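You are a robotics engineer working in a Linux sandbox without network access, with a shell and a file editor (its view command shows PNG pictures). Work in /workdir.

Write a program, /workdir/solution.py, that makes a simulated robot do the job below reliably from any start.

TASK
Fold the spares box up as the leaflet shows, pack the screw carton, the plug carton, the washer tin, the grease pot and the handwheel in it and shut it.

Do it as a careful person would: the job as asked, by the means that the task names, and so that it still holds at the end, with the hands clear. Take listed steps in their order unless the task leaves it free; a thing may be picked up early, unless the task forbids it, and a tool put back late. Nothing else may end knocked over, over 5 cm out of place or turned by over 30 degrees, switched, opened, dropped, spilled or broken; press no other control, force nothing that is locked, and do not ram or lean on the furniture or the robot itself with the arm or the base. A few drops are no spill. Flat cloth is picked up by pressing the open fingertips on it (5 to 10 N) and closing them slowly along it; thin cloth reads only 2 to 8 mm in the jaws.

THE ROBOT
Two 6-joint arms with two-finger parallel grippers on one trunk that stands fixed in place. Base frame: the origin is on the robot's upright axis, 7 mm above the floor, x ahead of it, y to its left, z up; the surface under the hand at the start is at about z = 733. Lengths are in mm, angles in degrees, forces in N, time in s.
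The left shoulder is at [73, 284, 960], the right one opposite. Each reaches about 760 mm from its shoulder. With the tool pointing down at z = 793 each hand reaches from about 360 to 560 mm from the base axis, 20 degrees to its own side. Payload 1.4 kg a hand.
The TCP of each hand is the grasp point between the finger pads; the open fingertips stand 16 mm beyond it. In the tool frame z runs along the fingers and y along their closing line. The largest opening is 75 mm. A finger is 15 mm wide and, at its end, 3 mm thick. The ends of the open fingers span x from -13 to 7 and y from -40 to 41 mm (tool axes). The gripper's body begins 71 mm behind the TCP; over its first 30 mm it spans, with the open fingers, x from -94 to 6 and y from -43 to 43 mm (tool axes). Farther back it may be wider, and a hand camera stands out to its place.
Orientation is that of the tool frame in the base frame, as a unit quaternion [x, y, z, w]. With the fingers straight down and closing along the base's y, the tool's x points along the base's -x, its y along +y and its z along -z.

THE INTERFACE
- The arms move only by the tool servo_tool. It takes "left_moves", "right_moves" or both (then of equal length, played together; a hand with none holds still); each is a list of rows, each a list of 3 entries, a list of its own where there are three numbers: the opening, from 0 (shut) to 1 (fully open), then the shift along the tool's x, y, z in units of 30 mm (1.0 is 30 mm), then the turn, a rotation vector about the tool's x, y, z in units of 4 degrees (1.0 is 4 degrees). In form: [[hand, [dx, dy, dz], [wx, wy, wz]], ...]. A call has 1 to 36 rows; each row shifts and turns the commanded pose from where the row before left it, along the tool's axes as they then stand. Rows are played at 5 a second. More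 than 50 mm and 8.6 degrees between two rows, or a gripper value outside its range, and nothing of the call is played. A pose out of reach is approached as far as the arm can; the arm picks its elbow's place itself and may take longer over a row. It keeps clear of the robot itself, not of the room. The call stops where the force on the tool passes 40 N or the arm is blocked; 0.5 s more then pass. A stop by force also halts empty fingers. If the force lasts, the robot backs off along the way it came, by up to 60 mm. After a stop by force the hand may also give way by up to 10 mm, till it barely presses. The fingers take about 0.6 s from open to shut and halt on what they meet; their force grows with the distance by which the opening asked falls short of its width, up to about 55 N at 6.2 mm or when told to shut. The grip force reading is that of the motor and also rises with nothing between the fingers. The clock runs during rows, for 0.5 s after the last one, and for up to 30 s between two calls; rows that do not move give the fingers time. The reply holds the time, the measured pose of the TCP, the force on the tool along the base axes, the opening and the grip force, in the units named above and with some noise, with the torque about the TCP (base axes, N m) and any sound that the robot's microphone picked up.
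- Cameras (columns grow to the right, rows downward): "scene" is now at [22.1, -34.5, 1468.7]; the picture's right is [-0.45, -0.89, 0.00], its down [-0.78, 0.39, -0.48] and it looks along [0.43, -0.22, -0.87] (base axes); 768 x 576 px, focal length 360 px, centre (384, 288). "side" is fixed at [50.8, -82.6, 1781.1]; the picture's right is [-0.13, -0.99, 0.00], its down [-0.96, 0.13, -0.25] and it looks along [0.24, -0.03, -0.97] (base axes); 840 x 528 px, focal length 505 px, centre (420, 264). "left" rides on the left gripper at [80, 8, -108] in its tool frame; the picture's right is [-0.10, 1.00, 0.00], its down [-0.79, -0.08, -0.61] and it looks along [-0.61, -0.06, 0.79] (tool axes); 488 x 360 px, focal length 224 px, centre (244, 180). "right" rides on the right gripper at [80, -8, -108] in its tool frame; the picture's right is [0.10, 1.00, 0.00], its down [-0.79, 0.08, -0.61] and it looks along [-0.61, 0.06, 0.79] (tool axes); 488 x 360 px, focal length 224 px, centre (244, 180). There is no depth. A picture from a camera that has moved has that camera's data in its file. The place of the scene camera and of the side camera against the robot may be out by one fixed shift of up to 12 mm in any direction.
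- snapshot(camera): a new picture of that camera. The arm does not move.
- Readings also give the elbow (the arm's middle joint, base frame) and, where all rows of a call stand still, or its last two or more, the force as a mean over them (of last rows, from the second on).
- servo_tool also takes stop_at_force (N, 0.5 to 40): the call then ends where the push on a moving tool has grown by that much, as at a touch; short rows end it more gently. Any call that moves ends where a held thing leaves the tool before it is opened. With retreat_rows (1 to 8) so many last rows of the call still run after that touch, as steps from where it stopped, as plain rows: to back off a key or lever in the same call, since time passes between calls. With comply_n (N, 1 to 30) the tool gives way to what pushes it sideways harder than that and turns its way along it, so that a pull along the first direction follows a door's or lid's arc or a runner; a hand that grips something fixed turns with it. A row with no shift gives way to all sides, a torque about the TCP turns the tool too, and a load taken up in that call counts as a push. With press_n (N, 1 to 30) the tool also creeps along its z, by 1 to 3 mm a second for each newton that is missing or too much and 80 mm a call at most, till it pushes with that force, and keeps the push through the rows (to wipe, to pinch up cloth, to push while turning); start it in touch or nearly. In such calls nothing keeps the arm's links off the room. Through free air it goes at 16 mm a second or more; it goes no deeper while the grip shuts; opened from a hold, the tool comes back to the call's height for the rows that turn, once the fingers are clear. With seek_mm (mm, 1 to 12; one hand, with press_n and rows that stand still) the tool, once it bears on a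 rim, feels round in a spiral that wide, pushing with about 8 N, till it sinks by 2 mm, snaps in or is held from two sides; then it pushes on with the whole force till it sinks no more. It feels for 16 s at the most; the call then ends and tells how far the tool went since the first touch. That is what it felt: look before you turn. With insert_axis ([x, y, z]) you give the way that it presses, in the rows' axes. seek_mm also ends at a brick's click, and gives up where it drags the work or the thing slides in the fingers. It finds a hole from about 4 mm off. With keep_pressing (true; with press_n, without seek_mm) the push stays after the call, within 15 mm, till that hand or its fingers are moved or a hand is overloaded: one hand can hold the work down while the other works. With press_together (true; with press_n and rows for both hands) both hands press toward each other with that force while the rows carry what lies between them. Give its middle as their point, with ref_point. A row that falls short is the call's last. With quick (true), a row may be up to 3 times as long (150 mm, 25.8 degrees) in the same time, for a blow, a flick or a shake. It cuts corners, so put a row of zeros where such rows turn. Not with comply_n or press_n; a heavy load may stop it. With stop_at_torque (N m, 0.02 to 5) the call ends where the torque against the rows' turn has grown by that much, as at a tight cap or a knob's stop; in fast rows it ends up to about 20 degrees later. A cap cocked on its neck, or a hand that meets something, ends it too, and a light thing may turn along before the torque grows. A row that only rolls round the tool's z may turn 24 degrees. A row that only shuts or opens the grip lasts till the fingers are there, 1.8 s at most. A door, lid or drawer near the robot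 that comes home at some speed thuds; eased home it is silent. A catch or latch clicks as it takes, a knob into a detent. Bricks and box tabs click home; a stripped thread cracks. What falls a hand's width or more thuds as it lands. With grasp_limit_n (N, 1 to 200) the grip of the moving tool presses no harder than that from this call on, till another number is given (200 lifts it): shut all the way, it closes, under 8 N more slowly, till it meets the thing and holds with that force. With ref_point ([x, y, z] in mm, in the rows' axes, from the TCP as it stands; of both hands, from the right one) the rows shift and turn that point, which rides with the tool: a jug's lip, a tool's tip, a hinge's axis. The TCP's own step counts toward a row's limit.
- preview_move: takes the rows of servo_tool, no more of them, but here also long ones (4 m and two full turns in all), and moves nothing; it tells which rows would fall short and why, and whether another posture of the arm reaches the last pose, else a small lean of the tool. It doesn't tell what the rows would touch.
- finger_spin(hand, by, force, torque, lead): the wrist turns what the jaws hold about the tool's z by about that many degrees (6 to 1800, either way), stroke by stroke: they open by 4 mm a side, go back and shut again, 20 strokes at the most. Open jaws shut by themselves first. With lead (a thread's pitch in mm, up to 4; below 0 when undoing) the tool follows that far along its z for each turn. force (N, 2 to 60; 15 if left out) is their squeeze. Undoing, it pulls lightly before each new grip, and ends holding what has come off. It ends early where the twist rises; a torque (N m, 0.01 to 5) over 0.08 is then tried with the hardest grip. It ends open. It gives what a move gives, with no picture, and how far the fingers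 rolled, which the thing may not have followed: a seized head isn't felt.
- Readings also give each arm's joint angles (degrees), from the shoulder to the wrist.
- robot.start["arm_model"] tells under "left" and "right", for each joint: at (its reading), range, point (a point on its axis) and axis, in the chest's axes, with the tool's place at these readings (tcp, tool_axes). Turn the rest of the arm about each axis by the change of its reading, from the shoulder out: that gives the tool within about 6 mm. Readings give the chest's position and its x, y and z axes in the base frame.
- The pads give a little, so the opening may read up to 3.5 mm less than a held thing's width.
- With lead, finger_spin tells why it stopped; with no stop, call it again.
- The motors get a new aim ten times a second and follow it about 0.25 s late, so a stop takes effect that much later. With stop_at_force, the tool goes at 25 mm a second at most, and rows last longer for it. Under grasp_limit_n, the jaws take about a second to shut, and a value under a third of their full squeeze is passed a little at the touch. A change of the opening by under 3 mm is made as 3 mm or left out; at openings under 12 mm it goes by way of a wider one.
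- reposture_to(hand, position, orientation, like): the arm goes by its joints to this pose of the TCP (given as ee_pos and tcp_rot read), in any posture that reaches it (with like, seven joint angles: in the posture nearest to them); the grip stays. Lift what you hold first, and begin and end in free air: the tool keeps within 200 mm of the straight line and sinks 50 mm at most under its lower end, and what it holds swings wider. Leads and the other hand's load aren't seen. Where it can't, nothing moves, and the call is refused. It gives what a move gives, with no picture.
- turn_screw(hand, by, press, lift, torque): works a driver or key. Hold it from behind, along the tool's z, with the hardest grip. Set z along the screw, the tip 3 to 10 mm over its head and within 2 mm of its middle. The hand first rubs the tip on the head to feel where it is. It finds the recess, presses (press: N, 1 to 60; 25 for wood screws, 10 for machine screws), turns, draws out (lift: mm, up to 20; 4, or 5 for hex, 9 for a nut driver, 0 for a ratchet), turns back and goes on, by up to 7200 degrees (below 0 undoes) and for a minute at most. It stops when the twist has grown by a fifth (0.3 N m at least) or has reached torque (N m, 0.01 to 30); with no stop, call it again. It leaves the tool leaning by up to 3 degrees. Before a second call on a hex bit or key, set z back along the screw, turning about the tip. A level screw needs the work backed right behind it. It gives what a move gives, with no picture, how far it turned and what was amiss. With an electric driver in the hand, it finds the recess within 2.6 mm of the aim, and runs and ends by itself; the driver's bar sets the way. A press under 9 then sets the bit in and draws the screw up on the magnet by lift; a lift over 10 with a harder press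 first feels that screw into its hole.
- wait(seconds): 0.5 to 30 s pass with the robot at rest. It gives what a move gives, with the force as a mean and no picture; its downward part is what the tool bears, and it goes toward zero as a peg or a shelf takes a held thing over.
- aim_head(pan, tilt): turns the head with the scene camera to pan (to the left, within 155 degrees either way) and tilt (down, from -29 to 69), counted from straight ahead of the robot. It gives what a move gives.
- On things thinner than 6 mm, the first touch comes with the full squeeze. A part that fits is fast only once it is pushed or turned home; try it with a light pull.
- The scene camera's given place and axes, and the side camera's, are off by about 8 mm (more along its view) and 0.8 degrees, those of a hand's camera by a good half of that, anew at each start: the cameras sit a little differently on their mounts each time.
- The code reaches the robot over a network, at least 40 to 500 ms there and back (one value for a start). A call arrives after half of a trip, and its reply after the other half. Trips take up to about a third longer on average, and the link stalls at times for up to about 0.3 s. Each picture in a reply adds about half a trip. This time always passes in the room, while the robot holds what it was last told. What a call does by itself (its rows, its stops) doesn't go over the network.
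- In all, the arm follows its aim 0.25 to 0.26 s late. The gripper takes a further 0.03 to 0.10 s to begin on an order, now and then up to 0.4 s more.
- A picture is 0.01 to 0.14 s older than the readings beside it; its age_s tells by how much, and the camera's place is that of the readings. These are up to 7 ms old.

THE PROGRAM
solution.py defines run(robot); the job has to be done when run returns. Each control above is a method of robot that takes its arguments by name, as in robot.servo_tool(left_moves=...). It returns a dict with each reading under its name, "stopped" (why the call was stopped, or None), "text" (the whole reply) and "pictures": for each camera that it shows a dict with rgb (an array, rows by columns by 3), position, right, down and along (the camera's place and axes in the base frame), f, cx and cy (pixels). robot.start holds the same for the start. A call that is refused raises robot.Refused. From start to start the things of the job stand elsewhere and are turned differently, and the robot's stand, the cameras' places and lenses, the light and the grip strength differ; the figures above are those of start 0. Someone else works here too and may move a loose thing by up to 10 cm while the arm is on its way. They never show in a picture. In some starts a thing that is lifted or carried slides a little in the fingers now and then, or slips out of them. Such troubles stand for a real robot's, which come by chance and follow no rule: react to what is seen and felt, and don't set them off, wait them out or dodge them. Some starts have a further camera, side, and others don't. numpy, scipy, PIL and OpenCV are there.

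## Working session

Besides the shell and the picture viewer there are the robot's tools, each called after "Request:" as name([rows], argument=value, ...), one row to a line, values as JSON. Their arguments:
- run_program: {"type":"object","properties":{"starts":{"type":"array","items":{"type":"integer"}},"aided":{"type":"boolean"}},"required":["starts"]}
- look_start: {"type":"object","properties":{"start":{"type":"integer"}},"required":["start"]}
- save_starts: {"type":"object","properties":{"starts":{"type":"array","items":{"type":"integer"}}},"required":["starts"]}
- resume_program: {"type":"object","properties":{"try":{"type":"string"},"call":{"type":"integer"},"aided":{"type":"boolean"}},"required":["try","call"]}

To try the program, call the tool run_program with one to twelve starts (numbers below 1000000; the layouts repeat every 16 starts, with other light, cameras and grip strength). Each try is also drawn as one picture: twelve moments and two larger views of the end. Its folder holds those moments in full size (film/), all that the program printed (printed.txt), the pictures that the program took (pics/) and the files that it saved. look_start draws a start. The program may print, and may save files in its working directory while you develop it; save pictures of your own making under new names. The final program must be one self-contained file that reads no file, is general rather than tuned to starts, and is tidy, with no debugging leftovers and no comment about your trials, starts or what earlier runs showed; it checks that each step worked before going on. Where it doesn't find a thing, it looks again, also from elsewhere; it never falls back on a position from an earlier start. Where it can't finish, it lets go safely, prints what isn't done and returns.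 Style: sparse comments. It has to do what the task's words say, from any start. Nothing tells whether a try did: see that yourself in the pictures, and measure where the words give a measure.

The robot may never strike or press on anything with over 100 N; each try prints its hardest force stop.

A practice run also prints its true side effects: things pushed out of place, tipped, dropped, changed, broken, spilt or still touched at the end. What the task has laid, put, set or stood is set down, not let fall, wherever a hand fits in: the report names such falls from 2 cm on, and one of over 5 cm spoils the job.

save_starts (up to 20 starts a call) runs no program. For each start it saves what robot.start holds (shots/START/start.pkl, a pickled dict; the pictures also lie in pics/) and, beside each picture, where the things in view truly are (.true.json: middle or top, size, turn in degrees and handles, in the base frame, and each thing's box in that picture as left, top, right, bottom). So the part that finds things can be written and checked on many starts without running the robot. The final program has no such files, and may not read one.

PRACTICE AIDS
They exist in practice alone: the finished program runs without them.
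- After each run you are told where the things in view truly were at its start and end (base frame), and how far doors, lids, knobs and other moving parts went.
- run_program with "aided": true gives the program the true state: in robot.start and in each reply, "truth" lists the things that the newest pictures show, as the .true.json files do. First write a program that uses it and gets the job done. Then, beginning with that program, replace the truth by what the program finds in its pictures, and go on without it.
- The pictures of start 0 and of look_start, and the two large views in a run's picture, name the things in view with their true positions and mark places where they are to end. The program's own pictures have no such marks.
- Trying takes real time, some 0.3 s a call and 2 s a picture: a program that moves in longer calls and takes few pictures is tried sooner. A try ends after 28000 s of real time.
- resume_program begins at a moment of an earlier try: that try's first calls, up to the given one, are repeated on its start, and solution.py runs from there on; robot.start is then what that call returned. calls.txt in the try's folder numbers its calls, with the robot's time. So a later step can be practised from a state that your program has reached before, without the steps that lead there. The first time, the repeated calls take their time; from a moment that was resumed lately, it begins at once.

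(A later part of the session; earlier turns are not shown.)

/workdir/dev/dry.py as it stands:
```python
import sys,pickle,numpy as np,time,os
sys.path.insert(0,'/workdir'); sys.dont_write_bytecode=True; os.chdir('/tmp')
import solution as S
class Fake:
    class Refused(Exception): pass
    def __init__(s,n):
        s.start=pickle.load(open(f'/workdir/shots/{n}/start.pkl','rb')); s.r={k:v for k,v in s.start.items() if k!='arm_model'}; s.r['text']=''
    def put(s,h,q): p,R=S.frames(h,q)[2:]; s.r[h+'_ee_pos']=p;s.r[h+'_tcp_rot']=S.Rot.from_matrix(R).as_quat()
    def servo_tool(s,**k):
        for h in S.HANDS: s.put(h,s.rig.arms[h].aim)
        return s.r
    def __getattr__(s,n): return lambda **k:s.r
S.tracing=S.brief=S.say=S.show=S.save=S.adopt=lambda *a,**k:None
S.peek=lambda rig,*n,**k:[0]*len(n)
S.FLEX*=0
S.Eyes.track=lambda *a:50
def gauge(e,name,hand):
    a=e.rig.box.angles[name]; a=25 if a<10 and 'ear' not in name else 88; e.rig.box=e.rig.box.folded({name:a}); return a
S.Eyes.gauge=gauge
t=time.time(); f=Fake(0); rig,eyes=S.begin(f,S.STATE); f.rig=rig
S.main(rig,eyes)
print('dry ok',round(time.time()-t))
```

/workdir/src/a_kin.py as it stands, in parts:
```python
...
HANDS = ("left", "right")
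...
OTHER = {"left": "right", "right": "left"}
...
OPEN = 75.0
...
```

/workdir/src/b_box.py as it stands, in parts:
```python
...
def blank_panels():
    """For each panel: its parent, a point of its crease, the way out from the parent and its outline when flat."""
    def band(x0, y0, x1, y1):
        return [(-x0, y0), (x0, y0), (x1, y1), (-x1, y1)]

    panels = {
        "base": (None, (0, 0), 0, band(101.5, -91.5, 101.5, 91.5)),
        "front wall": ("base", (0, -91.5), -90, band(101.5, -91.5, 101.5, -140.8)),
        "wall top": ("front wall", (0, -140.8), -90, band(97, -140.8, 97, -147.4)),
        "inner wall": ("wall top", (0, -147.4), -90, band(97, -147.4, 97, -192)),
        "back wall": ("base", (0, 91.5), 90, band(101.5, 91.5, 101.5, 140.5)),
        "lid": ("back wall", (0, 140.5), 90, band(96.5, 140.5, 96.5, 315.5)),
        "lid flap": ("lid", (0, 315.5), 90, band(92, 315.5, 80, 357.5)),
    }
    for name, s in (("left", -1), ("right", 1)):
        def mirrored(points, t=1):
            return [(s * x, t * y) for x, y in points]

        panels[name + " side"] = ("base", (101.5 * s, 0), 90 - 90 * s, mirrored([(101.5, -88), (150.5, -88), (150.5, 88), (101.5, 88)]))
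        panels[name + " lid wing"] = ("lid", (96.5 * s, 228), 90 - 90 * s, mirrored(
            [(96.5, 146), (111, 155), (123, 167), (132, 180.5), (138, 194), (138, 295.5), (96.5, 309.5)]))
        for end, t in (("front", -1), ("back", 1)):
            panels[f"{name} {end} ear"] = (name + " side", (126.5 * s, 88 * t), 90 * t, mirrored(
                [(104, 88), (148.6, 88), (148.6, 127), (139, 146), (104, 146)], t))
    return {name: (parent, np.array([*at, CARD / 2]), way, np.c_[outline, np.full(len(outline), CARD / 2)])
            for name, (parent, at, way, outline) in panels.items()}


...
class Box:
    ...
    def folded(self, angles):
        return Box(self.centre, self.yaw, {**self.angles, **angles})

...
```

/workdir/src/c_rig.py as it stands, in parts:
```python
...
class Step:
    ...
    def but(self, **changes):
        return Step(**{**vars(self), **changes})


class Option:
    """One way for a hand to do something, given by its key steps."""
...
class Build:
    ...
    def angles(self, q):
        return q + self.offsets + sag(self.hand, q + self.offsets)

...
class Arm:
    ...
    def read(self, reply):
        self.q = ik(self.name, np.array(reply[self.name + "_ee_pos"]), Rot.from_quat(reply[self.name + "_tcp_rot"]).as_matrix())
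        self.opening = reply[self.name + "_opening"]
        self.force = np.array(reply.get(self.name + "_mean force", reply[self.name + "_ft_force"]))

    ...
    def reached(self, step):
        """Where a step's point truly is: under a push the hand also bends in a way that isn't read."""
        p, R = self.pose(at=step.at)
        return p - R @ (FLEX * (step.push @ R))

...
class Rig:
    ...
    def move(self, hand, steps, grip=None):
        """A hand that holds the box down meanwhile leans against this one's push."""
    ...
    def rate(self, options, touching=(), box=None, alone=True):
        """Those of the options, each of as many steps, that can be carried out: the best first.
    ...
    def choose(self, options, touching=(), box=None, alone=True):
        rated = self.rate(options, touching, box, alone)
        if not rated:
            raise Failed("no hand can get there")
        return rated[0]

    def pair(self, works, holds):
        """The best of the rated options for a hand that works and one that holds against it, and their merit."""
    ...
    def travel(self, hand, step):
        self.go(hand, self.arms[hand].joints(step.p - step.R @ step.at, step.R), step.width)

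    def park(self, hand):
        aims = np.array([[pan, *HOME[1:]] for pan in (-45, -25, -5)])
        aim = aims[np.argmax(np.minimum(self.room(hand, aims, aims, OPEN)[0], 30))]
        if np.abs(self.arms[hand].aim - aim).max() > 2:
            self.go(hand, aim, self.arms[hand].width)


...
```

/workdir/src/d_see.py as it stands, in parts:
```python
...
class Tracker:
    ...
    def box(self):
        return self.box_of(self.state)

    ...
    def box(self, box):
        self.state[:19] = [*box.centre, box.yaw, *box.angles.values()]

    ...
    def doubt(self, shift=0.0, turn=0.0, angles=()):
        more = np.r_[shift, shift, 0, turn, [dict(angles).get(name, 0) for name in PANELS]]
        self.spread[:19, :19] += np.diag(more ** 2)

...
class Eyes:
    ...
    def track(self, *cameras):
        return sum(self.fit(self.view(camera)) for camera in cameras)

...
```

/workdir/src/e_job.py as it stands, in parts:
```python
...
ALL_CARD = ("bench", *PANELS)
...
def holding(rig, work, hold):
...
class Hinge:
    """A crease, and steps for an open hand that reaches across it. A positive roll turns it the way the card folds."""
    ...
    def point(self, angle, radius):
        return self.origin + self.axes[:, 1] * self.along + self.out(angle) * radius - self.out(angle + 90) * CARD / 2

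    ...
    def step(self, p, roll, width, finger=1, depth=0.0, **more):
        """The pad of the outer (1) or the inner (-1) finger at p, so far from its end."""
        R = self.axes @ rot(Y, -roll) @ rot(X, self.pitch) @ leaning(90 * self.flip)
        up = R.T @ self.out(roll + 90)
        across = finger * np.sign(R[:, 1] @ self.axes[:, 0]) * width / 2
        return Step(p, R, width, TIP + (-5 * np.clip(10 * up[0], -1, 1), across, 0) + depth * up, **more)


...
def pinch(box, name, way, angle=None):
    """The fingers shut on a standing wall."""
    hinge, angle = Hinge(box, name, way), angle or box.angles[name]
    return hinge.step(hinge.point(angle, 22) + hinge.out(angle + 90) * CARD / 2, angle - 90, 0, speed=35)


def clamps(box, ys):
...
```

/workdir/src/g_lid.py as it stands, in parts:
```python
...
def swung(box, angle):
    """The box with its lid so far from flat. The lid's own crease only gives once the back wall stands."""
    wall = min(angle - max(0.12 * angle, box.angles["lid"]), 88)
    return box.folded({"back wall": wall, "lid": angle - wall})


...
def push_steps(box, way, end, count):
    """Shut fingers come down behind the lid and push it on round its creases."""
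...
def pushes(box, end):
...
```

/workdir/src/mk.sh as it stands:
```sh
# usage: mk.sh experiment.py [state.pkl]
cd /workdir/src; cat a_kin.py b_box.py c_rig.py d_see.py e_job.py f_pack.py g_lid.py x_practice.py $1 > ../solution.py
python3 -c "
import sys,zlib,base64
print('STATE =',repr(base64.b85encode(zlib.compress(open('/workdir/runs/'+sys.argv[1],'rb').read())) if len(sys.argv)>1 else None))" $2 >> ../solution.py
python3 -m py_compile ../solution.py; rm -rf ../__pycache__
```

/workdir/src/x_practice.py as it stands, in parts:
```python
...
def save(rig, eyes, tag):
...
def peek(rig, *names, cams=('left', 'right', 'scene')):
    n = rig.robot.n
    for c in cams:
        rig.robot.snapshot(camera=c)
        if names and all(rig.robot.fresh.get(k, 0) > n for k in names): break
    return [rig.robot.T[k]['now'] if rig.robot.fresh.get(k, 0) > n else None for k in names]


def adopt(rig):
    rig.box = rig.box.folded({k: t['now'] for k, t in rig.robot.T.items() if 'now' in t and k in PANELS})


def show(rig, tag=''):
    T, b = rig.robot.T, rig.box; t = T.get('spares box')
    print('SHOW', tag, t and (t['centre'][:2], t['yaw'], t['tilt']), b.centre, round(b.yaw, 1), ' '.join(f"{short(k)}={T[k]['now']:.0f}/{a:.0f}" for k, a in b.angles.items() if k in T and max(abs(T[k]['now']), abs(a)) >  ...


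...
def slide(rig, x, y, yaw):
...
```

View /workdir/v/a.png

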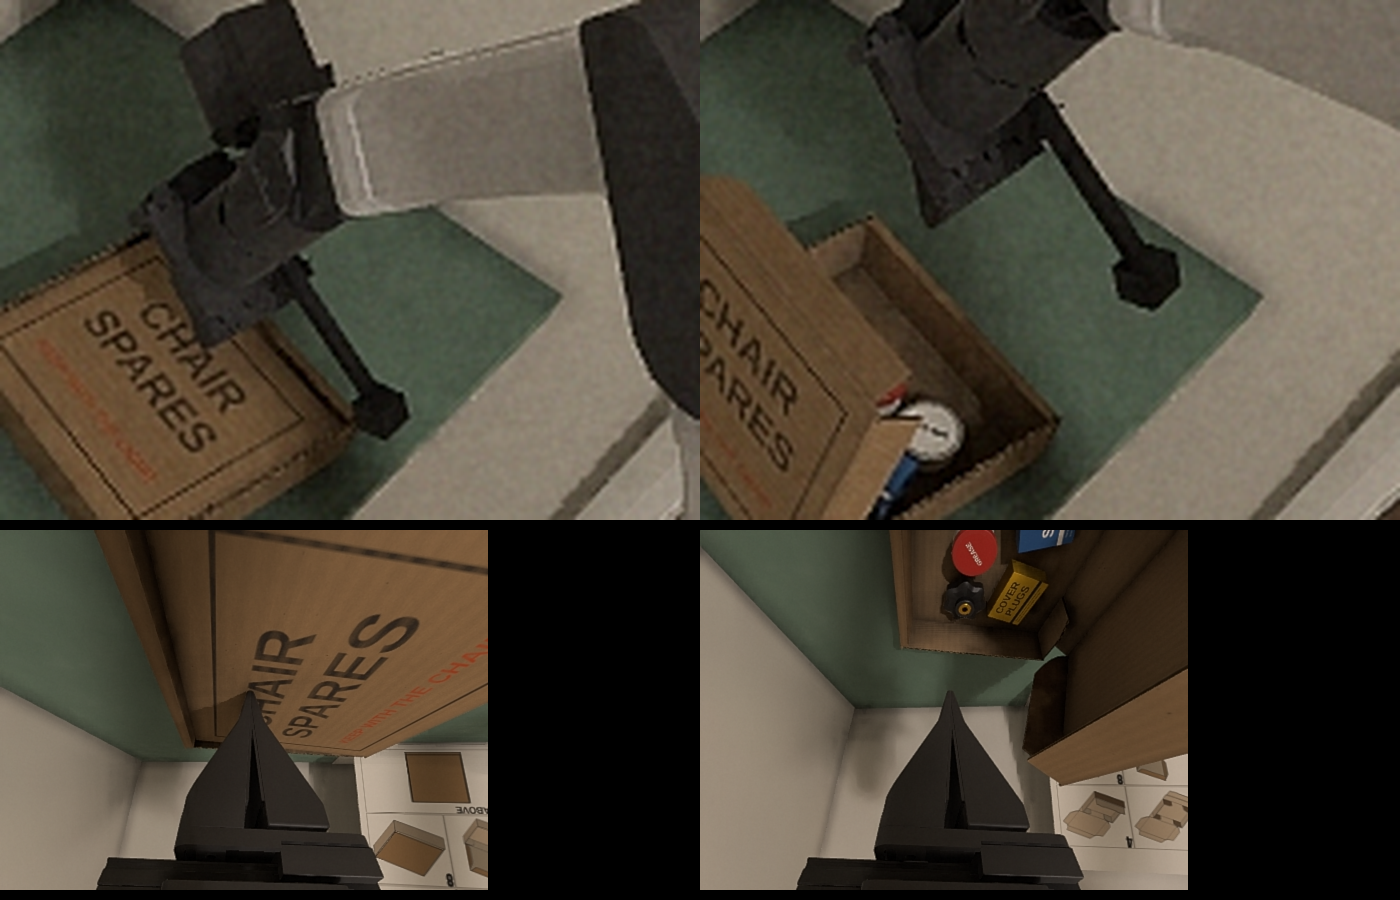

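```bash
cd /workdir/src; sed -i 's/band(96.5, 140.5, 96.5, 315.5)/band(96.5, 140.5, 96.5, 313.5)/; s/"lid flap": ("lid", (0, 315.5), 90, band(92, 315.5, 80, 357.5))/"lid flap": ("lid", (0, 313.5), 90, band(92, 313.5, 80, 353))/' b_box.py
cat >> e_job.py <<'E'


def twists(box, name, angle):
    options = []
    for way in product((-50, 0, 50), (1, -1), range(-30, 31, 15)):
        a, b = pinch(box, name, way), pinch(box, name, way, angle)
        steps = [a.but(p=a.p + 60 * Z, width=36), a.but(width=36), a.but(hold=5), b.but(push=-2 * Z, hold=2), b.but(width=44, hold=3), b.but(p=b.p - 60 * b.R[:, 2], width=44)]
        options += [Option(hand, steps, abs(way[2]) / 6 + abs(way[0]) / 30) for hand in HANDS]
    return options
E
cat > x13.py <<'E'


def main(rig, eyes):
    N = ('back wall', 'lid', 'lid flap')
    for h in HANDS: rig.park(h)
    eyes.tracker.doubt(15, 8); eyes.track('scene')
    slide(rig, 440, -120, 30)
    for k, a in enumerate((88, 76, 64, 104)):
        best = rig.choose(twists(rig.box, 'lid flap', a), ALL_CARD); h = best.hand
        rig.park(OTHER[h]); rig.travel(h, best.steps[0]); rig.move(h, best.steps[1:4], 15); print(a, h, peek(rig, *N), end=' ')
        rig.move(h, best.steps[4:]); print(peek(rig, *N), end=' '); adopt(rig); save(rig, eyes, f'f{k}')
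E
sh mk.sh x13.py 079_start12/up.pkl; python3 ../dev/dry.py | grep -v '^\[0' | tail -5
```

```text
drag 50 [0. 0.] 0 88 right [0, 0, 0] [0, 0, 0] 76 right [0, 0, 0] [0, 0, 0] 64 left [0, 0, 0] [0, 0, 0] 104 right [0, 0, 0] [0, 0, 0] dry ok 1
```

Request:
resume_program(try="079_start12", call=1061, aided=true)

```text
start 12: the program ran to its end; ended at 1972 s after 32 calls; force stops 0; side effects: none; picture: runs/082_start12/film.png
truly, at the start (base frame, mm): spares box middle [340.0, 34.0, 742.0], turned 44.0 degrees; screw carton middle [490.0, -228.0, 752.0], turned -105.0 degrees; spares box inside top [339.0, 35.0, 744.0], turned 44.0 degrees; plug carton middle [673.0, -34.0, 752.0], turned -43.0 degrees; washer tin middle [559.0, -162.0, 751.0], turned 178.0 degrees; grease pot middle [594.0, -225.0, 753.0], turned -139.0 degrees; handwheel middle [603.0, 69.0, 753.0], turned 52.0 degrees; spares box back wall middle [259.0, 117.0, 742.0], turned to -0.0 degrees (shut 90.0, open 0.0); spares box left front ear middle [332.0, -138.0, 742.0], turned to -0.0 degrees (shut 90.0, open 0.0); spares box right side middle [430.0, 122.0, 742.0], turned to 0.0 degrees (shut 90.0, open 0.0); spares box right back ear middle [349.0, 205.0, 742.0], turned to 0.0 degrees (shut 90.0, open 0.0); leaflet middle [459.0, 287.0, 888.0], turned -51.0 degrees; spares box left side middle [250.0, -54.0, 742.0], turned to 0.0 degrees (shut 90.0, open 0.0); spares box left back ear middle [169.0, 29.0, 742.0], turned to 0.0 degrees (shut 90.0, open 0.0); spares box front wall middle [421.0, -49.0, 742.0], turned to -0.0 degrees (shut 90.0, open 0.0); spares box lid middle [181.0, 196.0, 742.0], turned to 0.0 degrees (shut 90.0, open 0.0)
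truly, at the end (base frame, mm): spares box middle [421.0, -109.0, 742.0], turned 31.0 degrees; screw carton middle [372.0, -110.0, 755.0], turned -131.0 degrees; spares box inside top [421.0, -107.0, 744.0], turned 31.0 degrees; plug carton middle [442.0, -61.0, 755.0], turned -160.0 degrees; washer tin middle [393.0, -160.0, 754.0], turned -117.0 degrees; grease pot middle [435.0, -130.0, 756.0], turned -105.0 degrees; handwheel middle [483.0, -99.0, 756.0], turned 27.0 degrees; spares box lid flap middle [265.0, 151.0, 799.0], turned to 100.5 degrees (shut 90.0, open 0.0); spares box lid middle [305.0, 84.0, 766.0], turned to -2.6 degrees (shut 90.0, open 0.0); spares box left lid wing middle [221.0, 33.0, 786.0], turned to 85.4 degrees (shut 90.0, open 0.0); spares box right lid wing middle [387.0, 134.0, 786.0], turned to 93.3 degrees (shut 90.0, open 0.0); spares box back wall middle [362.0, -10.0, 747.0], turned to 11.8 degrees (shut 90.0, open 0.0); spares box left back ear middle [311.0, -69.0, 767.0], turned to 84.8 degrees (shut 90.0, open 0.0); spares box right back ear middle [440.0, 5.0, 767.0], turned to 90.0 degrees (shut 90.0, open 0.0); leaflet middle [459.0, 287.0, 888.0], turned -51.0 degrees; spares box left side middle [335.0, -161.0, 767.0], turned to 90.4 degrees (shut 90.0, open 0.0)
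truly, parts that move: spares box back wall turns from 90 (shut) to 0 (open) degrees: -0 at the start, -0 to 11.8 on the way, 11.8 at the end; spares box left front ear turns from 90 (shut) to 0 (open) degrees: -0 at the start, -0 to -0 on the way, -0 at the end; spares box right side turns from 90 (shut) to 0 (open) degrees: 0 at the start, 0 to 88.9 on the way, 88.9 at the end; spares box right back ear turns from 90 (shut) to 0 (open) degrees: 0 at the start, 0 to 90 on the way, 90 at the end; spares box left side turns from 90 (shut) to 0 (open) degrees: 0 at the start, 0 to 90.4 on the way, 90.4 at the end; spares box left back ear turns from 90 (shut) to 0 (open) degrees: 0 at the start, 0 to 85 on the way, 84.8 at the end; spares box front wall turns from 90 (shut) to 0 (open) degrees: -0 at the start, -0 to 89.5 on the way, 89.5 at the end; spares box lid turns from 90 (shut) to 0 (open) degrees: 0 at the start, -3.1 to 0 on the way, -2.6 at the end
DRIFT left [ 1.   0.7 -1.2  0.2 -0.1  0.3] [ 0.4  0.7 -0.7  0.2 -0.2  0.3] drag 155 [-3.  3.] 1 DRIFT right [-0.2 -1.1  1.2  0.1  0.7 -0.3] [-0.1 -1.   1.2 -0.1  0.7 -0.1] 88 right [10.9, -2.8, 90.2] [10.9, -2.8, 90.2] <f0@16>
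76 left [11.4, -2.7, 76.9] [11.4, -2.7, 80.8] <f1@22>
64 left [11.4, -2.8, 65.8] [11.4, -2.8, 80.8] <f2@27>
104 left [11.8, -2.6, 105.1] [11.8, -2.6, 100.5] <f3@32>
```

```bash
cd /workdir/src; cat >> g_lid.py <<'E'


def shut_step(box, way, angle, width=OPEN):
    """The rear fingertip on the lid, the front one hanging before the flap."""
    hinge, lid = Hinge(box, "back wall", way), swung(box, angle)
    p = Hinge(lid, "lid", way).point(lid.angles["lid"], np.interp(angle, (60, 100, 130, 160), (173, 143, 135, 118))) - Z * np.interp(angle, (60, 100), (30, 0))
    return hinge.step(p, np.interp(angle, (110, 160), (0, 15)), width)


def shuttings(box):
    options = []
    for way in product((-40, 0, 40), (1, -1), range(-30, 31, 15)):
        steps = [shut_step(box, way, angle) for angle in (box.angles["back wall"] + box.angles["lid"], 110, 180)]
        behind = steps[0].but(p=steps[0].p + 20 * box.axes[:, 1])
        options += [Option(hand, [behind.but(p=behind.p + 80 * Z), behind, *steps], abs(way[0]) / 20 + abs(way[2]) / 8, way) for hand in HANDS]
    return options
E
cat > x13.py <<'E'


def main(rig, eyes):
    N = ('back wall', 'lid', 'lid flap', 'left lid wing', 'right lid wing')
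    if rig.box.angles['back wall'] < 20:
        for h in HANDS: rig.park(h)
        eyes.tracker.doubt(15, 8); eyes.track('scene'); slide(rig, 440, -120, 30)
        best, hold, m = rig.pair(rig.rate(pushes(rig.box, 122), ALL_CARD), rig.rate(clamps(rig.box, (-55, -30)), ALL_CARD, swung(rig.box, 118))); h = best.hand
        with holding(rig, best, hold):
            steps = push_steps(rig.box, best.way, 122, 8); rig.move(h, steps + steps[:4:-1] + [steps[4].but(p=steps[4].p + 100 * Z)])
            eyes.gauge('lid flap', h); show(rig)
        rig.park(hold.hand); eyes.gauge('lid flap', h); show(rig); save(rig, eyes, 'over')
    best = rig.choose(shuttings(rig.box), ALL_CARD, rig.box.folded({'back wall':0,'lid':0})); h = best.hand; print(h, best.merit, best.way); arm = rig.arms[h]
    def go(*steps):
        rig.move(h, steps); s = steps[-1]; print(peek(rig, *N), ((s.p - arm.reached(s)) @ rig.box.axes).round(), rig.robot.T['spares box']['centre'][:2])
    at = lambda *a: shut_step(rig.box, best.way, *a)
    rig.travel(h, best.steps[0]); go(*best.steps[1:3], *map(at, range(70, 161, 15))); save(rig, eyes, 'near')
    go(at(165)); go(at(171))
    if rig.robot.T['lid flap']['now'] < 87:
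        print('landed'); go(at(160)); go(at(163, 66).but(hold=3)); go(at(165, 62).but(hold=3)); go(at(169, 62)); go(at(171).but(hold=3))
    s = at(182); go(s); go(s.but(push=-8 * Z, hold=3)); go(s.but(push=-18 * Z, hold=3)); go(s, at(170)); go(at(150), at(130), at(110))
    eyes.gauge('lid flap', h); show(rig); save(rig, eyes, 'shut')
E
sh mk.sh x13.py 082_start12/f0.pkl; sed -i "s/^S.FLEX\*=0/S.FLEX*=0\nimport collections; _i=S.Spy.__init__\ndef _n(s,r): _i(s,r); s.T=collections.defaultdict(lambda:dict(now=80,centre=[0,0,0],tilt=0))\nS.Spy.__init__=_n/" ../dev/dry.py; python3 ../dev/dry.py | grep -v '^\[0' | tail -5
```

```text
right -9.875966476396336 (-40, -1, -15)
landed
dry ok 1
```

Request:
resume_program(try="082_start12", call=1077, aided=true)

```text
start 12: the program ran to its end; ended at 2038 s after 85 calls; force stops 0; side effects: none; picture: runs/083_start12/film.png
truly, at the start (base frame, mm): spares box middle [340.0, 34.0, 742.0], turned 44.0 degrees; screw carton middle [490.0, -228.0, 752.0], turned -105.0 degrees; spares box inside top [339.0, 35.0, 744.0], turned 44.0 degrees; plug carton middle [673.0, -34.0, 752.0], turned -43.0 degrees; washer tin middle [559.0, -162.0, 751.0], turned 178.0 degrees; grease pot middle [594.0, -225.0, 753.0], turned -139.0 degrees; handwheel middle [603.0, 69.0, 753.0], turned 52.0 degrees; spares box back wall middle [259.0, 117.0, 742.0], turned to -0.0 degrees (shut 90.0, open 0.0); spares box left front ear middle [332.0, -138.0, 742.0], turned to -0.0 degrees (shut 90.0, open 0.0); spares box right side middle [430.0, 122.0, 742.0], turned to 0.0 degrees (shut 90.0, open 0.0); spares box right back ear middle [349.0, 205.0, 742.0], turned to 0.0 degrees (shut 90.0, open 0.0); leaflet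 middle [459.0, 287.0, 888.0], turned -51.0 degrees; spares box left side middle [250.0, -54.0, 742.0], turned to 0.0 degrees (shut 90.0, open 0.0); spares box left back ear middle [169.0, 29.0, 742.0], turned to 0.0 degrees (shut 90.0, open 0.0); spares box front wall middle [421.0, -49.0, 742.0], turned to -0.0 degrees (shut 90.0, open 0.0); spares box lid middle [181.0, 196.0, 742.0], turned to 0.0 degrees (shut 90.0, open 0.0)
truly, at the end (base frame, mm): spares box middle [426.0, -94.0, 742.0], turned 31.0 degrees; screw carton middle [376.0, -95.0, 755.0], turned -131.0 degrees; spares box inside top [425.0, -92.0, 744.0], turned 31.0 degrees; plug carton middle [446.0, -46.0, 755.0], turned -159.0 degrees; washer tin middle [396.0, -146.0, 754.0], turned -117.0 degrees; grease pot middle [438.0, -116.0, 756.0], turned -105.0 degrees; handwheel middle [487.0, -85.0, 756.0], turned 27.0 degrees; spares box wall top middle [472.0, -169.0, 792.0], turned to 84.7 degrees (shut 90.0, open 0.0); spares box right side middle [513.0, -41.0, 767.0], turned to 89.0 degrees (shut 90.0, open 0.0); spares box inner wall middle [470.0, -166.0, 768.0], turned to 94.4 degrees (shut 90.0, open 0.0); spares box right front ear middle [534.0, -132.0, 767.0], turned to 89.6 degrees (shut 90.0, open 0.0); spares box front wall middle [474.0, -172.0, 767.0], turned to 89.4 degrees (shut 90.0, open 0.0); spares box right back ear middle [444.0, 20.0, 767.0], turned to 90.0 degrees (shut 90.0, open 0.0); spares box lid flap middle [267.0, 169.0, 808.0], turned to 80.8 degrees (shut 90.0, open 0.0); spares box left side middle [340.0, -146.0, 767.0], turned to 91.1 degrees (shut 90.0, open 0.0); spares box left back ear middle [316.0, -54.0, 766.0], turned to 85.0 degrees (shut 90.0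, open 0.0)
truly, parts that move: spares box back wall turns from 90 (shut) to 0 (open) degrees: -0 at the start, -0 to 33.1 on the way, 8.7 at the end; spares box left front ear turns from 90 (shut) to 0 (open) degrees: -0 at the start, -0 to -0 on the way, -0 at the end; spares box right side turns from 90 (shut) to 0 (open) degrees: 0 at the start, 0 to 89 on the way, 89 at the end; spares box right back ear turns from 90 (shut) to 0 (open) degrees: 0 at the start, 0 to 90 on the way, 90 at the end; spares box left side turns from 90 (shut) to 0 (open) degrees: 0 at the start, 0 to 91.5 on the way, 91.1 at the end; spares box left back ear turns from 90 (shut) to 0 (open) degrees: 0 at the start, 0 to 88.4 on the way, 85 at the end; spares box front wall turns from 90 (shut) to 0 (open) degrees: -0 at the start, -0 to 89.5 on the way, 89.4 at the end; spares box lid turns from 90 (shut) to 0 (open) degrees: 0 at the start, -3.1 to 20.8 on the way, 4.2 at the end
SHOW  ([428.0, -112.0], 29.0, 0) [ 440.9 -116.2  739.4] 28.8 fw=89/89 wt=84/84 iw=96/96 l=9/9 lf=90/90 ls=91/91 llw=85/86 lbe=88/88 rlw=93/93 rfe=90/90
fit [24, 10, 0] SHOW  ([431.0, -107.0], 30.0, 0) [ 448.8 -116.2  739.4] 25.5 fw=89/89 wt=85/85 iw=94/94 l=9/9 lf=90/90 ls=91/91 llw=85/85 lbe=87/87 rlw=93/93 rfe=90/90
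<over@24>
right -6.561697789199706 (-40, -1, -30)
DRIFT right [-0.5 -0.5  0.6  1.5  0.2 -0.5] [-0.4 -0.6  0.5  1.3  0.1 -0.5] [None, None, 80.8, None, None] [ 1. -1. -0.] [426.0, -94.0]
<near@31>
[None, None, 80.8, None, None] [ 1. -1.  1.] [426.0, -94.0]
[None, None, 80.8, None, None] [-0. -1.  1.] [426.0, -94.0]
landed
[None, None, 80.8, None, None] [2. 2. 3.] [426.0, -94.0]
[None, None, 80.8, None, None] [ 0.  1. -2.] [426.0, -94.0]
[None, None, 80.8, None, None] [ 1.  1. -1.] [426.0, -94.0]
[None, None, 80.8, None, None] [ 3. -1.  1.] [426.0, -94.0]
[None, None, 80.8, None, None] [ 4. -2.  2.] [426.0, -94.0]
[None, None, 80.8, None, None] [ 2. -1.  0.] [426.0, -94.0]
[8.7, None, None, None, None] [24.  2. 29.] [426.0, -94.0]
[8.7, None, None, None, None] [27.  3. 31.] [426.0, -94.0]
[None, None, 80.8, None, None] [2. 2. 2.] [426.0, -94.0]
[None, None, 80.8, None, None] [-0. -0.  1.] [426.0, -94.0]
SHOW  ([426.0, -94.0], 31.0, 0) [438.7 -97.7 739.4] 31.2 fw=89/89 wt=85/85 iw=94/94 bw=9/7 l=9/6 lf=81/81 ls=91/91 llw=85/85 lbe=85/85 rs=89/89 rlw=93/93 rfe=90/90 rbe=90/91
<shut@85>
```

```bash
cd /workdir/src; sed -i "s/^    if rig.box.angles\['back wall'\] < 20:/    rig.box = rig.box.moved([443, -111, 739.4], 30).folded({'back wall': 40}); eyes.tracker.doubt(5, 2, {'back wall': 8}); print(eyes.track('scene')); show(rig)\n    if 0:/" x13.py; sh mk.sh x13.py 083_start12/over.pkl; python3 ../dev/dry.py | grep -v '^\[0' | tail -3
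```

```text
right -4.337060638228371 (0, -1, -30)
landed
dry ok 0
```

Request:
resume_program(try="083_start12", call=1101, aided=true)

```text
start 12: the program ran to its end; ended at 2023 s after 38 calls; force stops 0; side effects: spares lid is still touched; picture: runs/084_start12/film.png
truly, at the start (base frame, mm): spares box middle [340.0, 34.0, 742.0], turned 44.0 degrees; screw carton middle [490.0, -228.0, 752.0], turned -105.0 degrees; spares box inside top [339.0, 35.0, 744.0], turned 44.0 degrees; plug carton middle [673.0, -34.0, 752.0], turned -43.0 degrees; washer tin middle [559.0, -162.0, 751.0], turned 178.0 degrees; grease pot middle [594.0, -225.0, 753.0], turned -139.0 degrees; handwheel middle [603.0, 69.0, 753.0], turned 52.0 degrees; spares box back wall middle [259.0, 117.0, 742.0], turned to -0.0 degrees (shut 90.0, open 0.0); spares box left front ear middle [332.0, -138.0, 742.0], turned to -0.0 degrees (shut 90.0, open 0.0); spares box right side middle [430.0, 122.0, 742.0], turned to 0.0 degrees (shut 90.0, open 0.0); spares box right back ear middle [349.0, 205.0, 742.0], turned to 0.0 degrees (shut 90.0, open 0.0); leaflet middle [459.0, 287.0, 888.0], turned -51.0 degrees; spares box left side middle [250.0, -54.0, 742.0], turned to 0.0 degrees (shut 90.0, open 0.0); spares box left back ear middle [169.0, 29.0, 742.0], turned to 0.0 degrees (shut 90.0, open 0.0); spares box front wall middle [421.0, -49.0, 742.0], turned to -0.0 degrees (shut 90.0, open 0.0); spares box lid middle [181.0, 196.0, 742.0], turned to 0.0 degrees (shut 90.0, open 0.0)
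truly, at the end (base frame, mm): spares box middle [449.0, -152.0, 742.0], turned 36.0 degrees; screw carton middle [399.0, -157.0, 755.0], turned -126.0 degrees; spares box inside top [448.0, -150.0, 744.0], turned 36.0 degrees; plug carton middle [464.0, -102.0, 755.0], turned -154.0 degrees; washer tin middle [423.0, -206.0, 754.0], turned -113.0 degrees; grease pot middle [462.0, -172.0, 756.0], turned -100.0 degrees; handwheel middle [508.0, -136.0, 756.0], turned 32.0 degrees; spares box lid flap middle [405.0, -91.0, 954.0], turned to 100.6 degrees (shut 90.0, open 0.0); spares box lid middle [389.0, -69.0, 874.0], turned to 27.3 degrees (shut 90.0, open 0.0); spares box left lid wing middle [318.0, -144.0, 876.0], turned to 75.8 degrees (shut 90.0, open 0.0); spares box right lid wing middle [478.0, -28.0, 876.0], turned to 93.2 degrees (shut 90.0, open 0.0); spares box left back ear middle [336.0, -124.0, 767.0], turned to 87.8 degrees (shut 90.0, open 0.0); spares box back wall middle [389.0, -70.0, 765.0], turned to 68.0 degrees (shut 90.0, open 0.0); spares box left side middle [367.0, -212.0, 767.0], turned to 88.8 degrees (shut 90.0, open 0.0); spares box right back ear middle [457.0, -37.0, 767.0], turned to 90.5 degrees (shut 90.0, open 0.0); spares box wall top middle [501.0, -223.0, 792.0], turned to 84.7 degrees (shut 90.0, open 0.0)
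truly, parts that move: spares box back wall turns from 90 (shut) to 0 (open) degrees: -0 at the start, -0 to 90.6 on the way, 68 at the end; spares box left front ear turns from 90 (shut) to 0 (open) degrees: -0 at the start, -0 to -0 on the way, -0 at the end; spares box right side turns from 90 (shut) to 0 (open) degrees: 0 at the start, 0 to 89 on the way, 89 at the end; spares box right back ear turns from 90 (shut) to 0 (open) degrees: 0 at the start, 0 to 90.5 on the way, 90.5 at the end; spares box left side turns from 90 (shut) to 0 (open) degrees: 0 at the start, 0 to 91.5 on the way, 88.8 at the end; spares box left back ear turns from 90 (shut) to 0 (open) degrees: 0 at the start, 0 to 92.4 on the way, 87.8 at the end; spares box front wall turns from 90 (shut) to 0 (open) degrees: -0 at the start, -0 to 89.5 on the way, 89.4 at the end; spares box lid turns from 90 (shut) to 0 (open) degrees: 0 at the start, -2.8 to 41.9 on the way, 27.3 at the end
180
SHOW  ([431.0, -107.0], 30.0, 0) [ 443.  -111.7  739.4] 30.2 fw=89/89 wt=85/85 iw=94/94 l=9/9 lf=90/90 ls=91/91 lbe=87/87 rlw=93/93
right -4.233504880715741 (40, -1, -15)
[None, 41.0, 90.2, 84.5, 93.2] [ -4. -33. -40.] [431.0, -107.0]
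<near@8>
[None, 41.1, 90.2, 83.4, 93.2] [ -5. -39. -46.] [431.0, -107.0]
[None, 41.1, 90.2, 82.0, 93.2] [ -6. -45. -54.] [431.0, -107.0]
[90.5, 41.2, 96.4, 81.0, 93.2] [ -8. -53. -67.] [431.0, -107.0]
[None, 41.7, 100.1, 75.6, 93.2] [ -9. -55. -66.] [431.0, -107.0]
[None, 41.9, 100.9, 75.5, 93.2] [ -6. -56. -62.] [431.0, -107.0]
[None, 41.6, 100.6, 75.6, 93.2] [ -9. -43. -41.] [435.0, -112.0]
[68.0, 27.3, 100.6, 75.8, 93.2] [ 2. -1.  0.] [449.0, -152.0]
SHOW  ([449.0, -152.0], 36.0, 0) [ 459.5 -153.7  739.5] 35.4 fw=89/90 wt=85/85 iw=94/94 bw=68/69 l=27/27 lf=101/100 ls=89/88 llw=76/76 lbe=88/87 rlw=93/93 rbe=90/90
<shut@38>
```

```bash
cd /workdir/src; python3 - <<'E'
s=open('x13.py').read()
a=s.index('    if 0:'); b=s.index('    best = rig.choose(shuttings')
s=s[:a]+'''    best = rig.choose(twists(rig.box, 'left side', 85), ALL_CARD); h = best.hand
    rig.park(OTHER[h]); rig.travel(h, best.steps[0]); rig.move(h, best.steps[1:], 15); rig.park(h); eyes.tracker.doubt(8, 4); eyes.track('scene'); show(rig)
'''+s[b:]
s=s.replace("save(rig, eyes, 'near')","save(rig, eyes, 'near')\n    if rig.robot.T['lid']['now'] < 55: return")
open('x13.py','w').write(s)
E
sh mk.sh x13.py 083_start12/over.pkl; python3 ../dev/dry.py | grep -v '^\[0' | tail -3
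```

```text
right -4.337060638228371 (0, -1, -30)
landed
dry ok 0
```

Request:
resume_program(try="083_start12", call=1101, aided=true)

```text
start 12: the program ran to its end; ended at 2047 s after 45 calls; force stops 0; side effects: spares lid is still touched; picture: runs/085_start12/film.png
truly, at the start (base frame, mm): spares box middle [340.0, 34.0, 742.0], turned 44.0 degrees; screw carton middle [490.0, -228.0, 752.0], turned -105.0 degrees; spares box inside top [339.0, 35.0, 744.0], turned 44.0 degrees; plug carton middle [673.0, -34.0, 752.0], turned -43.0 degrees; washer tin middle [559.0, -162.0, 751.0], turned 178.0 degrees; grease pot middle [594.0, -225.0, 753.0], turned -139.0 degrees; handwheel middle [603.0, 69.0, 753.0], turned 52.0 degrees; spares box back wall middle [259.0, 117.0, 742.0], turned to -0.0 degrees (shut 90.0, open 0.0); spares box left front ear middle [332.0, -138.0, 742.0], turned to -0.0 degrees (shut 90.0, open 0.0); spares box right side middle [430.0, 122.0, 742.0], turned to 0.0 degrees (shut 90.0, open 0.0); spares box right back ear middle [349.0, 205.0, 742.0], turned to 0.0 degrees (shut 90.0, open 0.0); leaflet middle [459.0, 287.0, 888.0], turned -51.0 degrees; spares box left side middle [250.0, -54.0, 742.0], turned to 0.0 degrees (shut 90.0, open 0.0); spares box left back ear middle [169.0, 29.0, 742.0], turned to 0.0 degrees (shut 90.0, open 0.0); spares box front wall middle [421.0, -49.0, 742.0], turned to -0.0 degrees (shut 90.0, open 0.0); spares box lid middle [181.0, 196.0, 742.0], turned to 0.0 degrees (shut 90.0, open 0.0)
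truly, at the end (base frame, mm): spares box middle [422.0, -112.0, 742.0], turned 31.0 degrees; screw carton middle [373.0, -112.0, 755.0], turned -131.0 degrees; spares box inside top [421.0, -110.0, 744.0], turned 31.0 degrees; plug carton middle [442.0, -64.0, 755.0], turned -160.0 degrees; washer tin middle [392.0, -164.0, 754.0], turned -118.0 degrees; grease pot middle [434.0, -134.0, 756.0], turned -105.0 degrees; handwheel middle [483.0, -103.0, 756.0], turned 27.0 degrees; spares box lid flap middle [410.0, -93.0, 933.0], turned to 87.7 degrees (shut 90.0, open 0.0); spares box lid middle [382.0, -45.0, 863.0], turned to 54.5 degrees (shut 90.0, open 0.0); spares box right lid wing middle [474.0, -12.0, 858.0], turned to 93.2 degrees (shut 90.0, open 0.0); spares box left lid wing middle [307.0, -112.0, 858.0], turned to 87.5 degrees (shut 90.0, open 0.0); spares box wall top middle [467.0, -188.0, 791.0], turned to 90.4 degrees (shut 90.0, open 0.0); spares box back wall middle [368.0, -23.0, 764.0], turned to 61.1 degrees (shut 90.0, open 0.0); spares box inner wall middle [465.0, -185.0, 767.0], turned to 88.8 degrees (shut 90.0, open 0.0); spares box left side middle [334.0, -164.0, 767.0], turned to 89.2 degrees (shut 90.0, open 0.0); spares box right side middle [509.0, -60.0, 767.0], turned to 89.2 degrees (shut 90.0, open 0.0)
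truly, parts that move: spares box back wall turns from 90 (shut) to 0 (open) degrees: -0 at the start, -0 to 61.2 on the way, 61.1 at the end; spares box left front ear turns from 90 (shut) to 0 (open) degrees: -0 at the start, -0 to -0 on the way, -0 at the end; spares box right side turns from 90 (shut) to 0 (open) degrees: 0 at the start, 0 to 89.2 on the way, 89.2 at the end; spares box right back ear turns from 90 (shut) to 0 (open) degrees: 0 at the start, 0 to 90 on the way, 90 at the end; spares box left side turns from 90 (shut) to 0 (open) degrees: 0 at the start, 0 to 91.1 on the way, 89.2 at the end; spares box left back ear turns from 90 (shut) to 0 (open) degrees: 0 at the start, 0 to 87.1 on the way, 85 at the end; spares box front wall turns from 90 (shut) to 0 (open) degrees: -0 at the start, -0 to 89.5 on the way, 89.4 at the end; spares box lid turns from 90 (shut) to 0 (open) degrees: 0 at the start, 0 to 80.1 on the way, 54.5 at the end
189
SHOW  ([431.0, -107.0], 30.0, 0) [ 443.  -111.6  739.4] 30.3 fw=89/89 wt=85/85 iw=94/94 l=9/9 lf=90/90 ls=91/91 lbe=87/87 rlw=93/93
SHOW  ([422.0, -112.0], 31.0, 0) [ 432.9 -115.2  739.5] 31.2 fw=89/89 wt=85/85 iw=94/94 l=8/9 lf=90/90 ls=89/91 lbe=85/87 rlw=93/93
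right -3.2278696733592174 (0, -1, -15)
[None, 65.3, 90.2, 87.0, 93.2] [-0. -3. -6.] [422.0, -112.0]
<near@13>
[None, 71.2, 90.2, 87.2, 93.2] [-0. -2. -5.] [422.0, -112.0]
[None, 76.0, 89.7, 87.3, 93.2] [-0. -4. -9.] [422.0, -112.0]
[None, 78.5, 87.0, 87.3, 93.2] [ -0.  -7. -30.] [422.0, -112.0]
[None, 79.0, 87.0, 87.3, 93.2] [ -1.  -8. -29.] [422.0, -112.0]
[None, 80.1, 86.9, 87.4, 93.2] [  3. -10. -25.] [422.0, -112.0]
[None, 79.7, 87.7, 87.5, 93.2] [-1. -5. -5.] [422.0, -112.0]
[61.2, 54.5, 87.7, 87.5, 93.2] [ 0. -1.  1.] [422.0, -112.0]
SHOW  ([422.0, -112.0], 31.0, 0) [ 434.3 -115.8  739.6] 30.9 fw=89/89 wt=90/90 iw=89/89 bw=61/61 l=54/55 lf=88/87 ls=89/89 llw=88/88 lbe=85/85 rs=89/89 rlw=93/93
<shut@45>
```

```bash
cd /workdir/src; cat > x13.py <<'E'


def main(rig, eyes):
    N = ('lid', 'lid flap'); h = 'right'; way = (0, -1, -15); arm = rig.arms[h]
    def go(*steps):
        rig.move(h, steps, 20); s = steps[-1]; r = peek(rig, *N); T = rig.robot.T; b = T['spares box']
        print(r, ((s.p - arm.reached(s)) @ rig.box.axes).round(), round(arm.opening), b['centre'][:2], ((np.array(T['lid']['centre']) - b['centre']) @ rig.box.axes).round())
    at = lambda *a: shut_step(rig.box, way, *a)
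    go(at(167, 66).but(hold=3)); go(at(167, 61).but(hold=3)); go(at(167, 56).but(hold=3)); go(at(172, 56)); go(at(176, 56)); go(at(176).but(hold=3))
    s = at(183); go(s); go(s.but(push=-8 * Z, hold=3)); go(s.but(push=-18 * Z, hold=3)); go(s, at(170)); go(at(150), at(130), at(110))
    eyes.gauge('lid flap', h); show(rig); save(rig, eyes, 'shut')
E
sh mk.sh x13.py 085_start12/near.pkl; python3 ../dev/dry.py | grep -v '^\[0' | tail -3
```

```text
dry ok 0
```

Request:
resume_program(try="085_start12", call=1114, aided=true)

```text
start 12: the program ran to its end; ended at 2050 s after 28 calls; force stops 0; side effects: spares lid is still touched; picture: runs/086_start12/film.png
truly, at the start (base frame, mm): spares box middle [340.0, 34.0, 742.0], turned 44.0 degrees; screw carton middle [490.0, -228.0, 752.0], turned -105.0 degrees; spares box inside top [339.0, 35.0, 744.0], turned 44.0 degrees; plug carton middle [673.0, -34.0, 752.0], turned -43.0 degrees; washer tin middle [559.0, -162.0, 751.0], turned 178.0 degrees; grease pot middle [594.0, -225.0, 753.0], turned -139.0 degrees; handwheel middle [603.0, 69.0, 753.0], turned 52.0 degrees; spares box back wall middle [259.0, 117.0, 742.0], turned to -0.0 degrees (shut 90.0, open 0.0); spares box left front ear middle [332.0, -138.0, 742.0], turned to -0.0 degrees (shut 90.0, open 0.0); spares box right side middle [430.0, 122.0, 742.0], turned to 0.0 degrees (shut 90.0, open 0.0); spares box right back ear middle [349.0, 205.0, 742.0], turned to 0.0 degrees (shut 90.0, open 0.0); leaflet middle [459.0, 287.0, 888.0], turned -51.0 degrees; spares box left side middle [250.0, -54.0, 742.0], turned to 0.0 degrees (shut 90.0, open 0.0); spares box left back ear middle [169.0, 29.0, 742.0], turned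 to 0.0 degrees (shut 90.0, open 0.0); spares box front wall middle [421.0, -49.0, 742.0], turned to -0.0 degrees (shut 90.0, open 0.0); spares box lid middle [181.0, 196.0, 742.0], turned to 0.0 degrees (shut 90.0, open 0.0)
truly, at the end (base frame, mm): spares box middle [423.0, -114.0, 742.0], turned 31.0 degrees; screw carton middle [374.0, -114.0, 755.0], turned -131.0 degrees; spares box inside top [422.0, -112.0, 744.0], turned 31.0 degrees; plug carton middle [443.0, -66.0, 755.0], turned -160.0 degrees; washer tin middle [393.0, -166.0, 754.0], turned -118.0 degrees; grease pot middle [435.0, -136.0, 756.0], turned -105.0 degrees; handwheel middle [484.0, -104.0, 756.0], turned 27.0 degrees; spares box lid flap middle [410.0, -93.0, 927.0], turned to 100.2 degrees (shut 90.0, open 0.0); spares box lid middle [382.0, -46.0, 862.0], turned to 57.4 degrees (shut 90.0, open 0.0); spares box right lid wing middle [474.0, -13.0, 856.0], turned to 93.0 degrees (shut 90.0, open 0.0); spares box left lid wing middle [308.0, -113.0, 856.0], turned to 87.7 degrees (shut 90.0, open 0.0); spares box wall top middle [468.0, -190.0, 791.0], turned to 91.2 degrees (shut 90.0, open 0.0); spares box back wall middle [369.0, -24.0, 763.0], turned to 58.7 degrees (shut 90.0, open 0.0); spares box inner wall middle [466.0, -186.0, 767.0], turned to 88.0 degrees (shut 90.0, open 0.0); spares box left side middle [335.0, -166.0, 767.0], turned to 89.3 degrees (shut 90.0, open 0.0); spares box right side middle [510.0, -61.0, 767.0], turned to 89.3 degrees (shut 90.0, open 0.0)
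truly, parts that move: spares box back wall turns from 90 (shut) to 0 (open) degrees: -0 at the start, -0 to 58.7 on the way, 58.7 at the end; spares box left front ear turns from 90 (shut) to 0 (open) degrees: -0 at the start, -0 to -0 on the way, -0 at the end; spares box right side turns from 90 (shut) to 0 (open) degrees: 0 at the start, 0 to 89.3 on the way, 89.3 at the end; spares box right back ear turns from 90 (shut) to 0 (open) degrees: 0 at the start, 0 to 90 on the way, 90 at the end; spares box left side turns from 90 (shut) to 0 (open) degrees: 0 at the start, 0 to 91.1 on the way, 89.3 at the end; spares box left back ear turns from 90 (shut) to 0 (open) degrees: 0 at the start, 0 to 87.1 on the way, 85 at the end; spares box front wall turns from 90 (shut) to 0 (open) degrees: -0 at the start, -0 to 89.4 on the way, 89.4 at the end; spares box lid turns from 90 (shut) to 0 (open) degrees: 0 at the start, 0 to 87.6 on the way, 57.4 at the end
[73.0, 100.3] [-0. -2. -5.] 66 [422.0, -112.0] [ 0.  8. 74.]
[74.4, 106.8] [-0. -1. -3.] 61 [422.0, -112.0] [-0.  7. 72.]
[75.1, 111.0] [-0.  1. -2.] 58 [422.0, -112.0] [-0.  7. 71.]
[79.3, 110.9] [-1. -1. -7.] 58 [422.0, -112.0] [-0.  7. 66.]
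[85.4, 110.7] [-1. -1. -3.] 58 [422.0, -112.0] [-1.  6. 58.]
[83.5, 100.2] [ -0. -12.  -8.] 74 [423.0, -113.0] [-1.  9. 63.]
[84.5, 100.2] [ -1. -13. -20.] 74 [423.0, -113.0] [-1.  9. 62.]
[84.9, 100.2] [ -1. -13. -20.] 74 [423.0, -113.0] [-1.  9. 61.]
[87.6, 102.1] [ -0. -15. -15.] 74 [423.0, -114.0] [-1.  9. 57.]
[81.0, 100.2] [ 0. -8. -1.] 75 [423.0, -114.0] [-0.  9. 67.]
[57.4, 100.2] [-0.  0.  2.] 75 [423.0, -114.0] [  0.  79. 120.]
SHOW  ([423.0, -114.0], 31.0, 0) [ 435.1 -117.3  739.6] 31.0 fw=89/89 wt=91/91 iw=88/88 bw=59/59 l=57/57 lf=100/98 ls=89/89 llw=88/88 rs=89/89 rlw=93/93
<shut@28>
```

```bash
cd /workdir/src; python3 - <<'E'
s=open('x13.py').read()
a=s.index('    go(at(167, 66)'); b=s.index("    eyes.gauge")
s=s[:a]+'''    sh = lambda s, d: s.but(p=s.p + d * rig.box.axes[:, 1])
    for d in range(0, 14):
        rig.move(h, [sh(at(168), d)])
        if peek(rig, 'lid flap')[0] > 92.3: break
    print(d); go(sh(at(173), d)); go(sh(at(176), d)); go(sh(at(176), -25))
    s = sh(at(183), -25); go(s); go(s.but(push=-8 * Z, hold=3)); go(s.but(push=-18 * Z - 5 * rig.box.axes[:, 1], hold=3)); go(s, s.but(p=s.p + 60 * Z))
'''+s[b:]
open('x13.py','w').write(s)
E
sh mk.sh x13.py 085_start12/near.pkl; python3 ../dev/dry.py | grep -v '^\[0' | tail -3
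```

```text
13
dry ok 0
```

Request:
resume_program(try="085_start12", call=1114, aided=true)

```text
start 12: the program ran to its end; ended at 2042 s after 30 calls; force stops 0; side effects: spares roll is still touched; spares lid is still touched; picture: runs/087_start12/film.png
truly, at the start (base frame, mm): spares box middle [340.0, 34.0, 742.0], turned 44.0 degrees; screw carton middle [490.0, -228.0, 752.0], turned -105.0 degrees; spares box inside top [339.0, 35.0, 744.0], turned 44.0 degrees; plug carton middle [673.0, -34.0, 752.0], turned -43.0 degrees; washer tin middle [559.0, -162.0, 751.0], turned 178.0 degrees; grease pot middle [594.0, -225.0, 753.0], turned -139.0 degrees; handwheel middle [603.0, 69.0, 753.0], turned 52.0 degrees; spares box back wall middle [259.0, 117.0, 742.0], turned to -0.0 degrees (shut 90.0, open 0.0); spares box left front ear middle [332.0, -138.0, 742.0], turned to -0.0 degrees (shut 90.0, open 0.0); spares box right side middle [430.0, 122.0, 742.0], turned to 0.0 degrees (shut 90.0, open 0.0); spares box right back ear middle [349.0, 205.0, 742.0], turned to 0.0 degrees (shut 90.0, open 0.0); leaflet middle [459.0, 287.0, 888.0], turned -51.0 degrees; spares box left side middle [250.0, -54.0, 742.0], turned to 0.0 degrees (shut 90.0, open 0.0); spares box left back ear middle [169.0, 29.0, 742.0], turned to 0.0 degrees (shut 90.0, open 0.0); spares box front wall middle [421.0, -49.0, 742.0], turned to -0.0 degrees (shut 90.0, open 0.0); spares box lid middle [181.0, 196.0, 742.0], turned to 0.0 degrees (shut 90.0, open 0.0)
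truly, at the end (base frame, mm): spares box lid flap middle [462.0, -180.0, 803.0], turned to 92.5 degrees (shut 90.0, open 0.0); spares box wall top middle [467.0, -188.0, 792.0], turned to 84.7 degrees (shut 90.0, open 0.0); spares box lid middle [417.0, -104.0, 807.0], turned to 82.2 degrees (shut 90.0, open 0.0); spares box inner wall middle [465.0, -185.0, 768.0], turned to 94.4 degrees (shut 90.0, open 0.0); spares box front wall middle [469.0, -191.0, 767.0], turned to 89.4 degrees (shut 90.0, open 0.0); spares box left lid wing middle [337.0, -160.0, 789.0], turned to 87.4 degrees (shut 90.0, open 0.0); spares box right side middle [509.0, -60.0, 767.0], turned to 89.0 degrees (shut 90.0, open 0.0); spares box left side middle [334.0, -164.0, 767.0], turned to 88.9 degrees (shut 90.0, open 0.0); spares box back wall middle [374.0, -32.0, 767.0], turned to 87.2 degrees (shut 90.0, open 0.0); leaflet middle [459.0, 287.0, 888.0], turned -51.0 degrees
truly, parts that move: spares box back wall turns from 90 (shut) to 0 (open) degrees: -0 at the start, -0 to 90.5 on the way, 87.2 at the end; spares box left front ear turns from 90 (shut) to 0 (open) degrees: -0 at the start, -0 to -0 on the way, -0 at the end; spares box right side turns from 90 (shut) to 0 (open) degrees: 0 at the start, 0 to 89 on the way, 89 at the end; spares box right back ear turns from 90 (shut) to 0 (open) degrees: 0 at the start, 0 to 0 on the way, 0 at the end; spares box left side turns from 90 (shut) to 0 (open) degrees: 0 at the start, 0 to 88.9 on the way, 88.9 at the end; spares box left back ear turns from 90 (shut) to 0 (open) degrees: 0 at the start, 0 to 0 on the way, 0 at the end; spares box front wall turns from 90 (shut) to 0 (open) degrees: -0 at the start, -0 to 89.4 on the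 way, 89.4 at the end; spares box lid turns from 90 (shut) to 0 (open) degrees: 0 at the start, 0 to 82.2 on the way, 82.2 at the end
13
<err@30>

ERR KeyError('spares box') ['main:1594', 'go:1587']
```

```bash
cd /workdir/src; python3 - <<'E'
s=open('x13.py').read()
a=s.index('    for d in'); b=s.index("go(sh(at(176), d))")
s=s[:a]+'    d = 11; '+s[b:]
s=s.replace("; b = T['spares box']","").replace(", b['centre'][:2], ((np.array(T['lid']['centre']) - b['centre']) @ rig.box.axes).round()","").replace("N = ('lid', 'lid flap')","N = ('back wall', 'lid', 'lid flap')")
open('x13.py','w').write(s)
E
sh mk.sh x13.py 087_start12/err.pkl; python3 ../dev/dry.py | grep -v '^\[0' | tail -3
```

```text
dry ok 0
```

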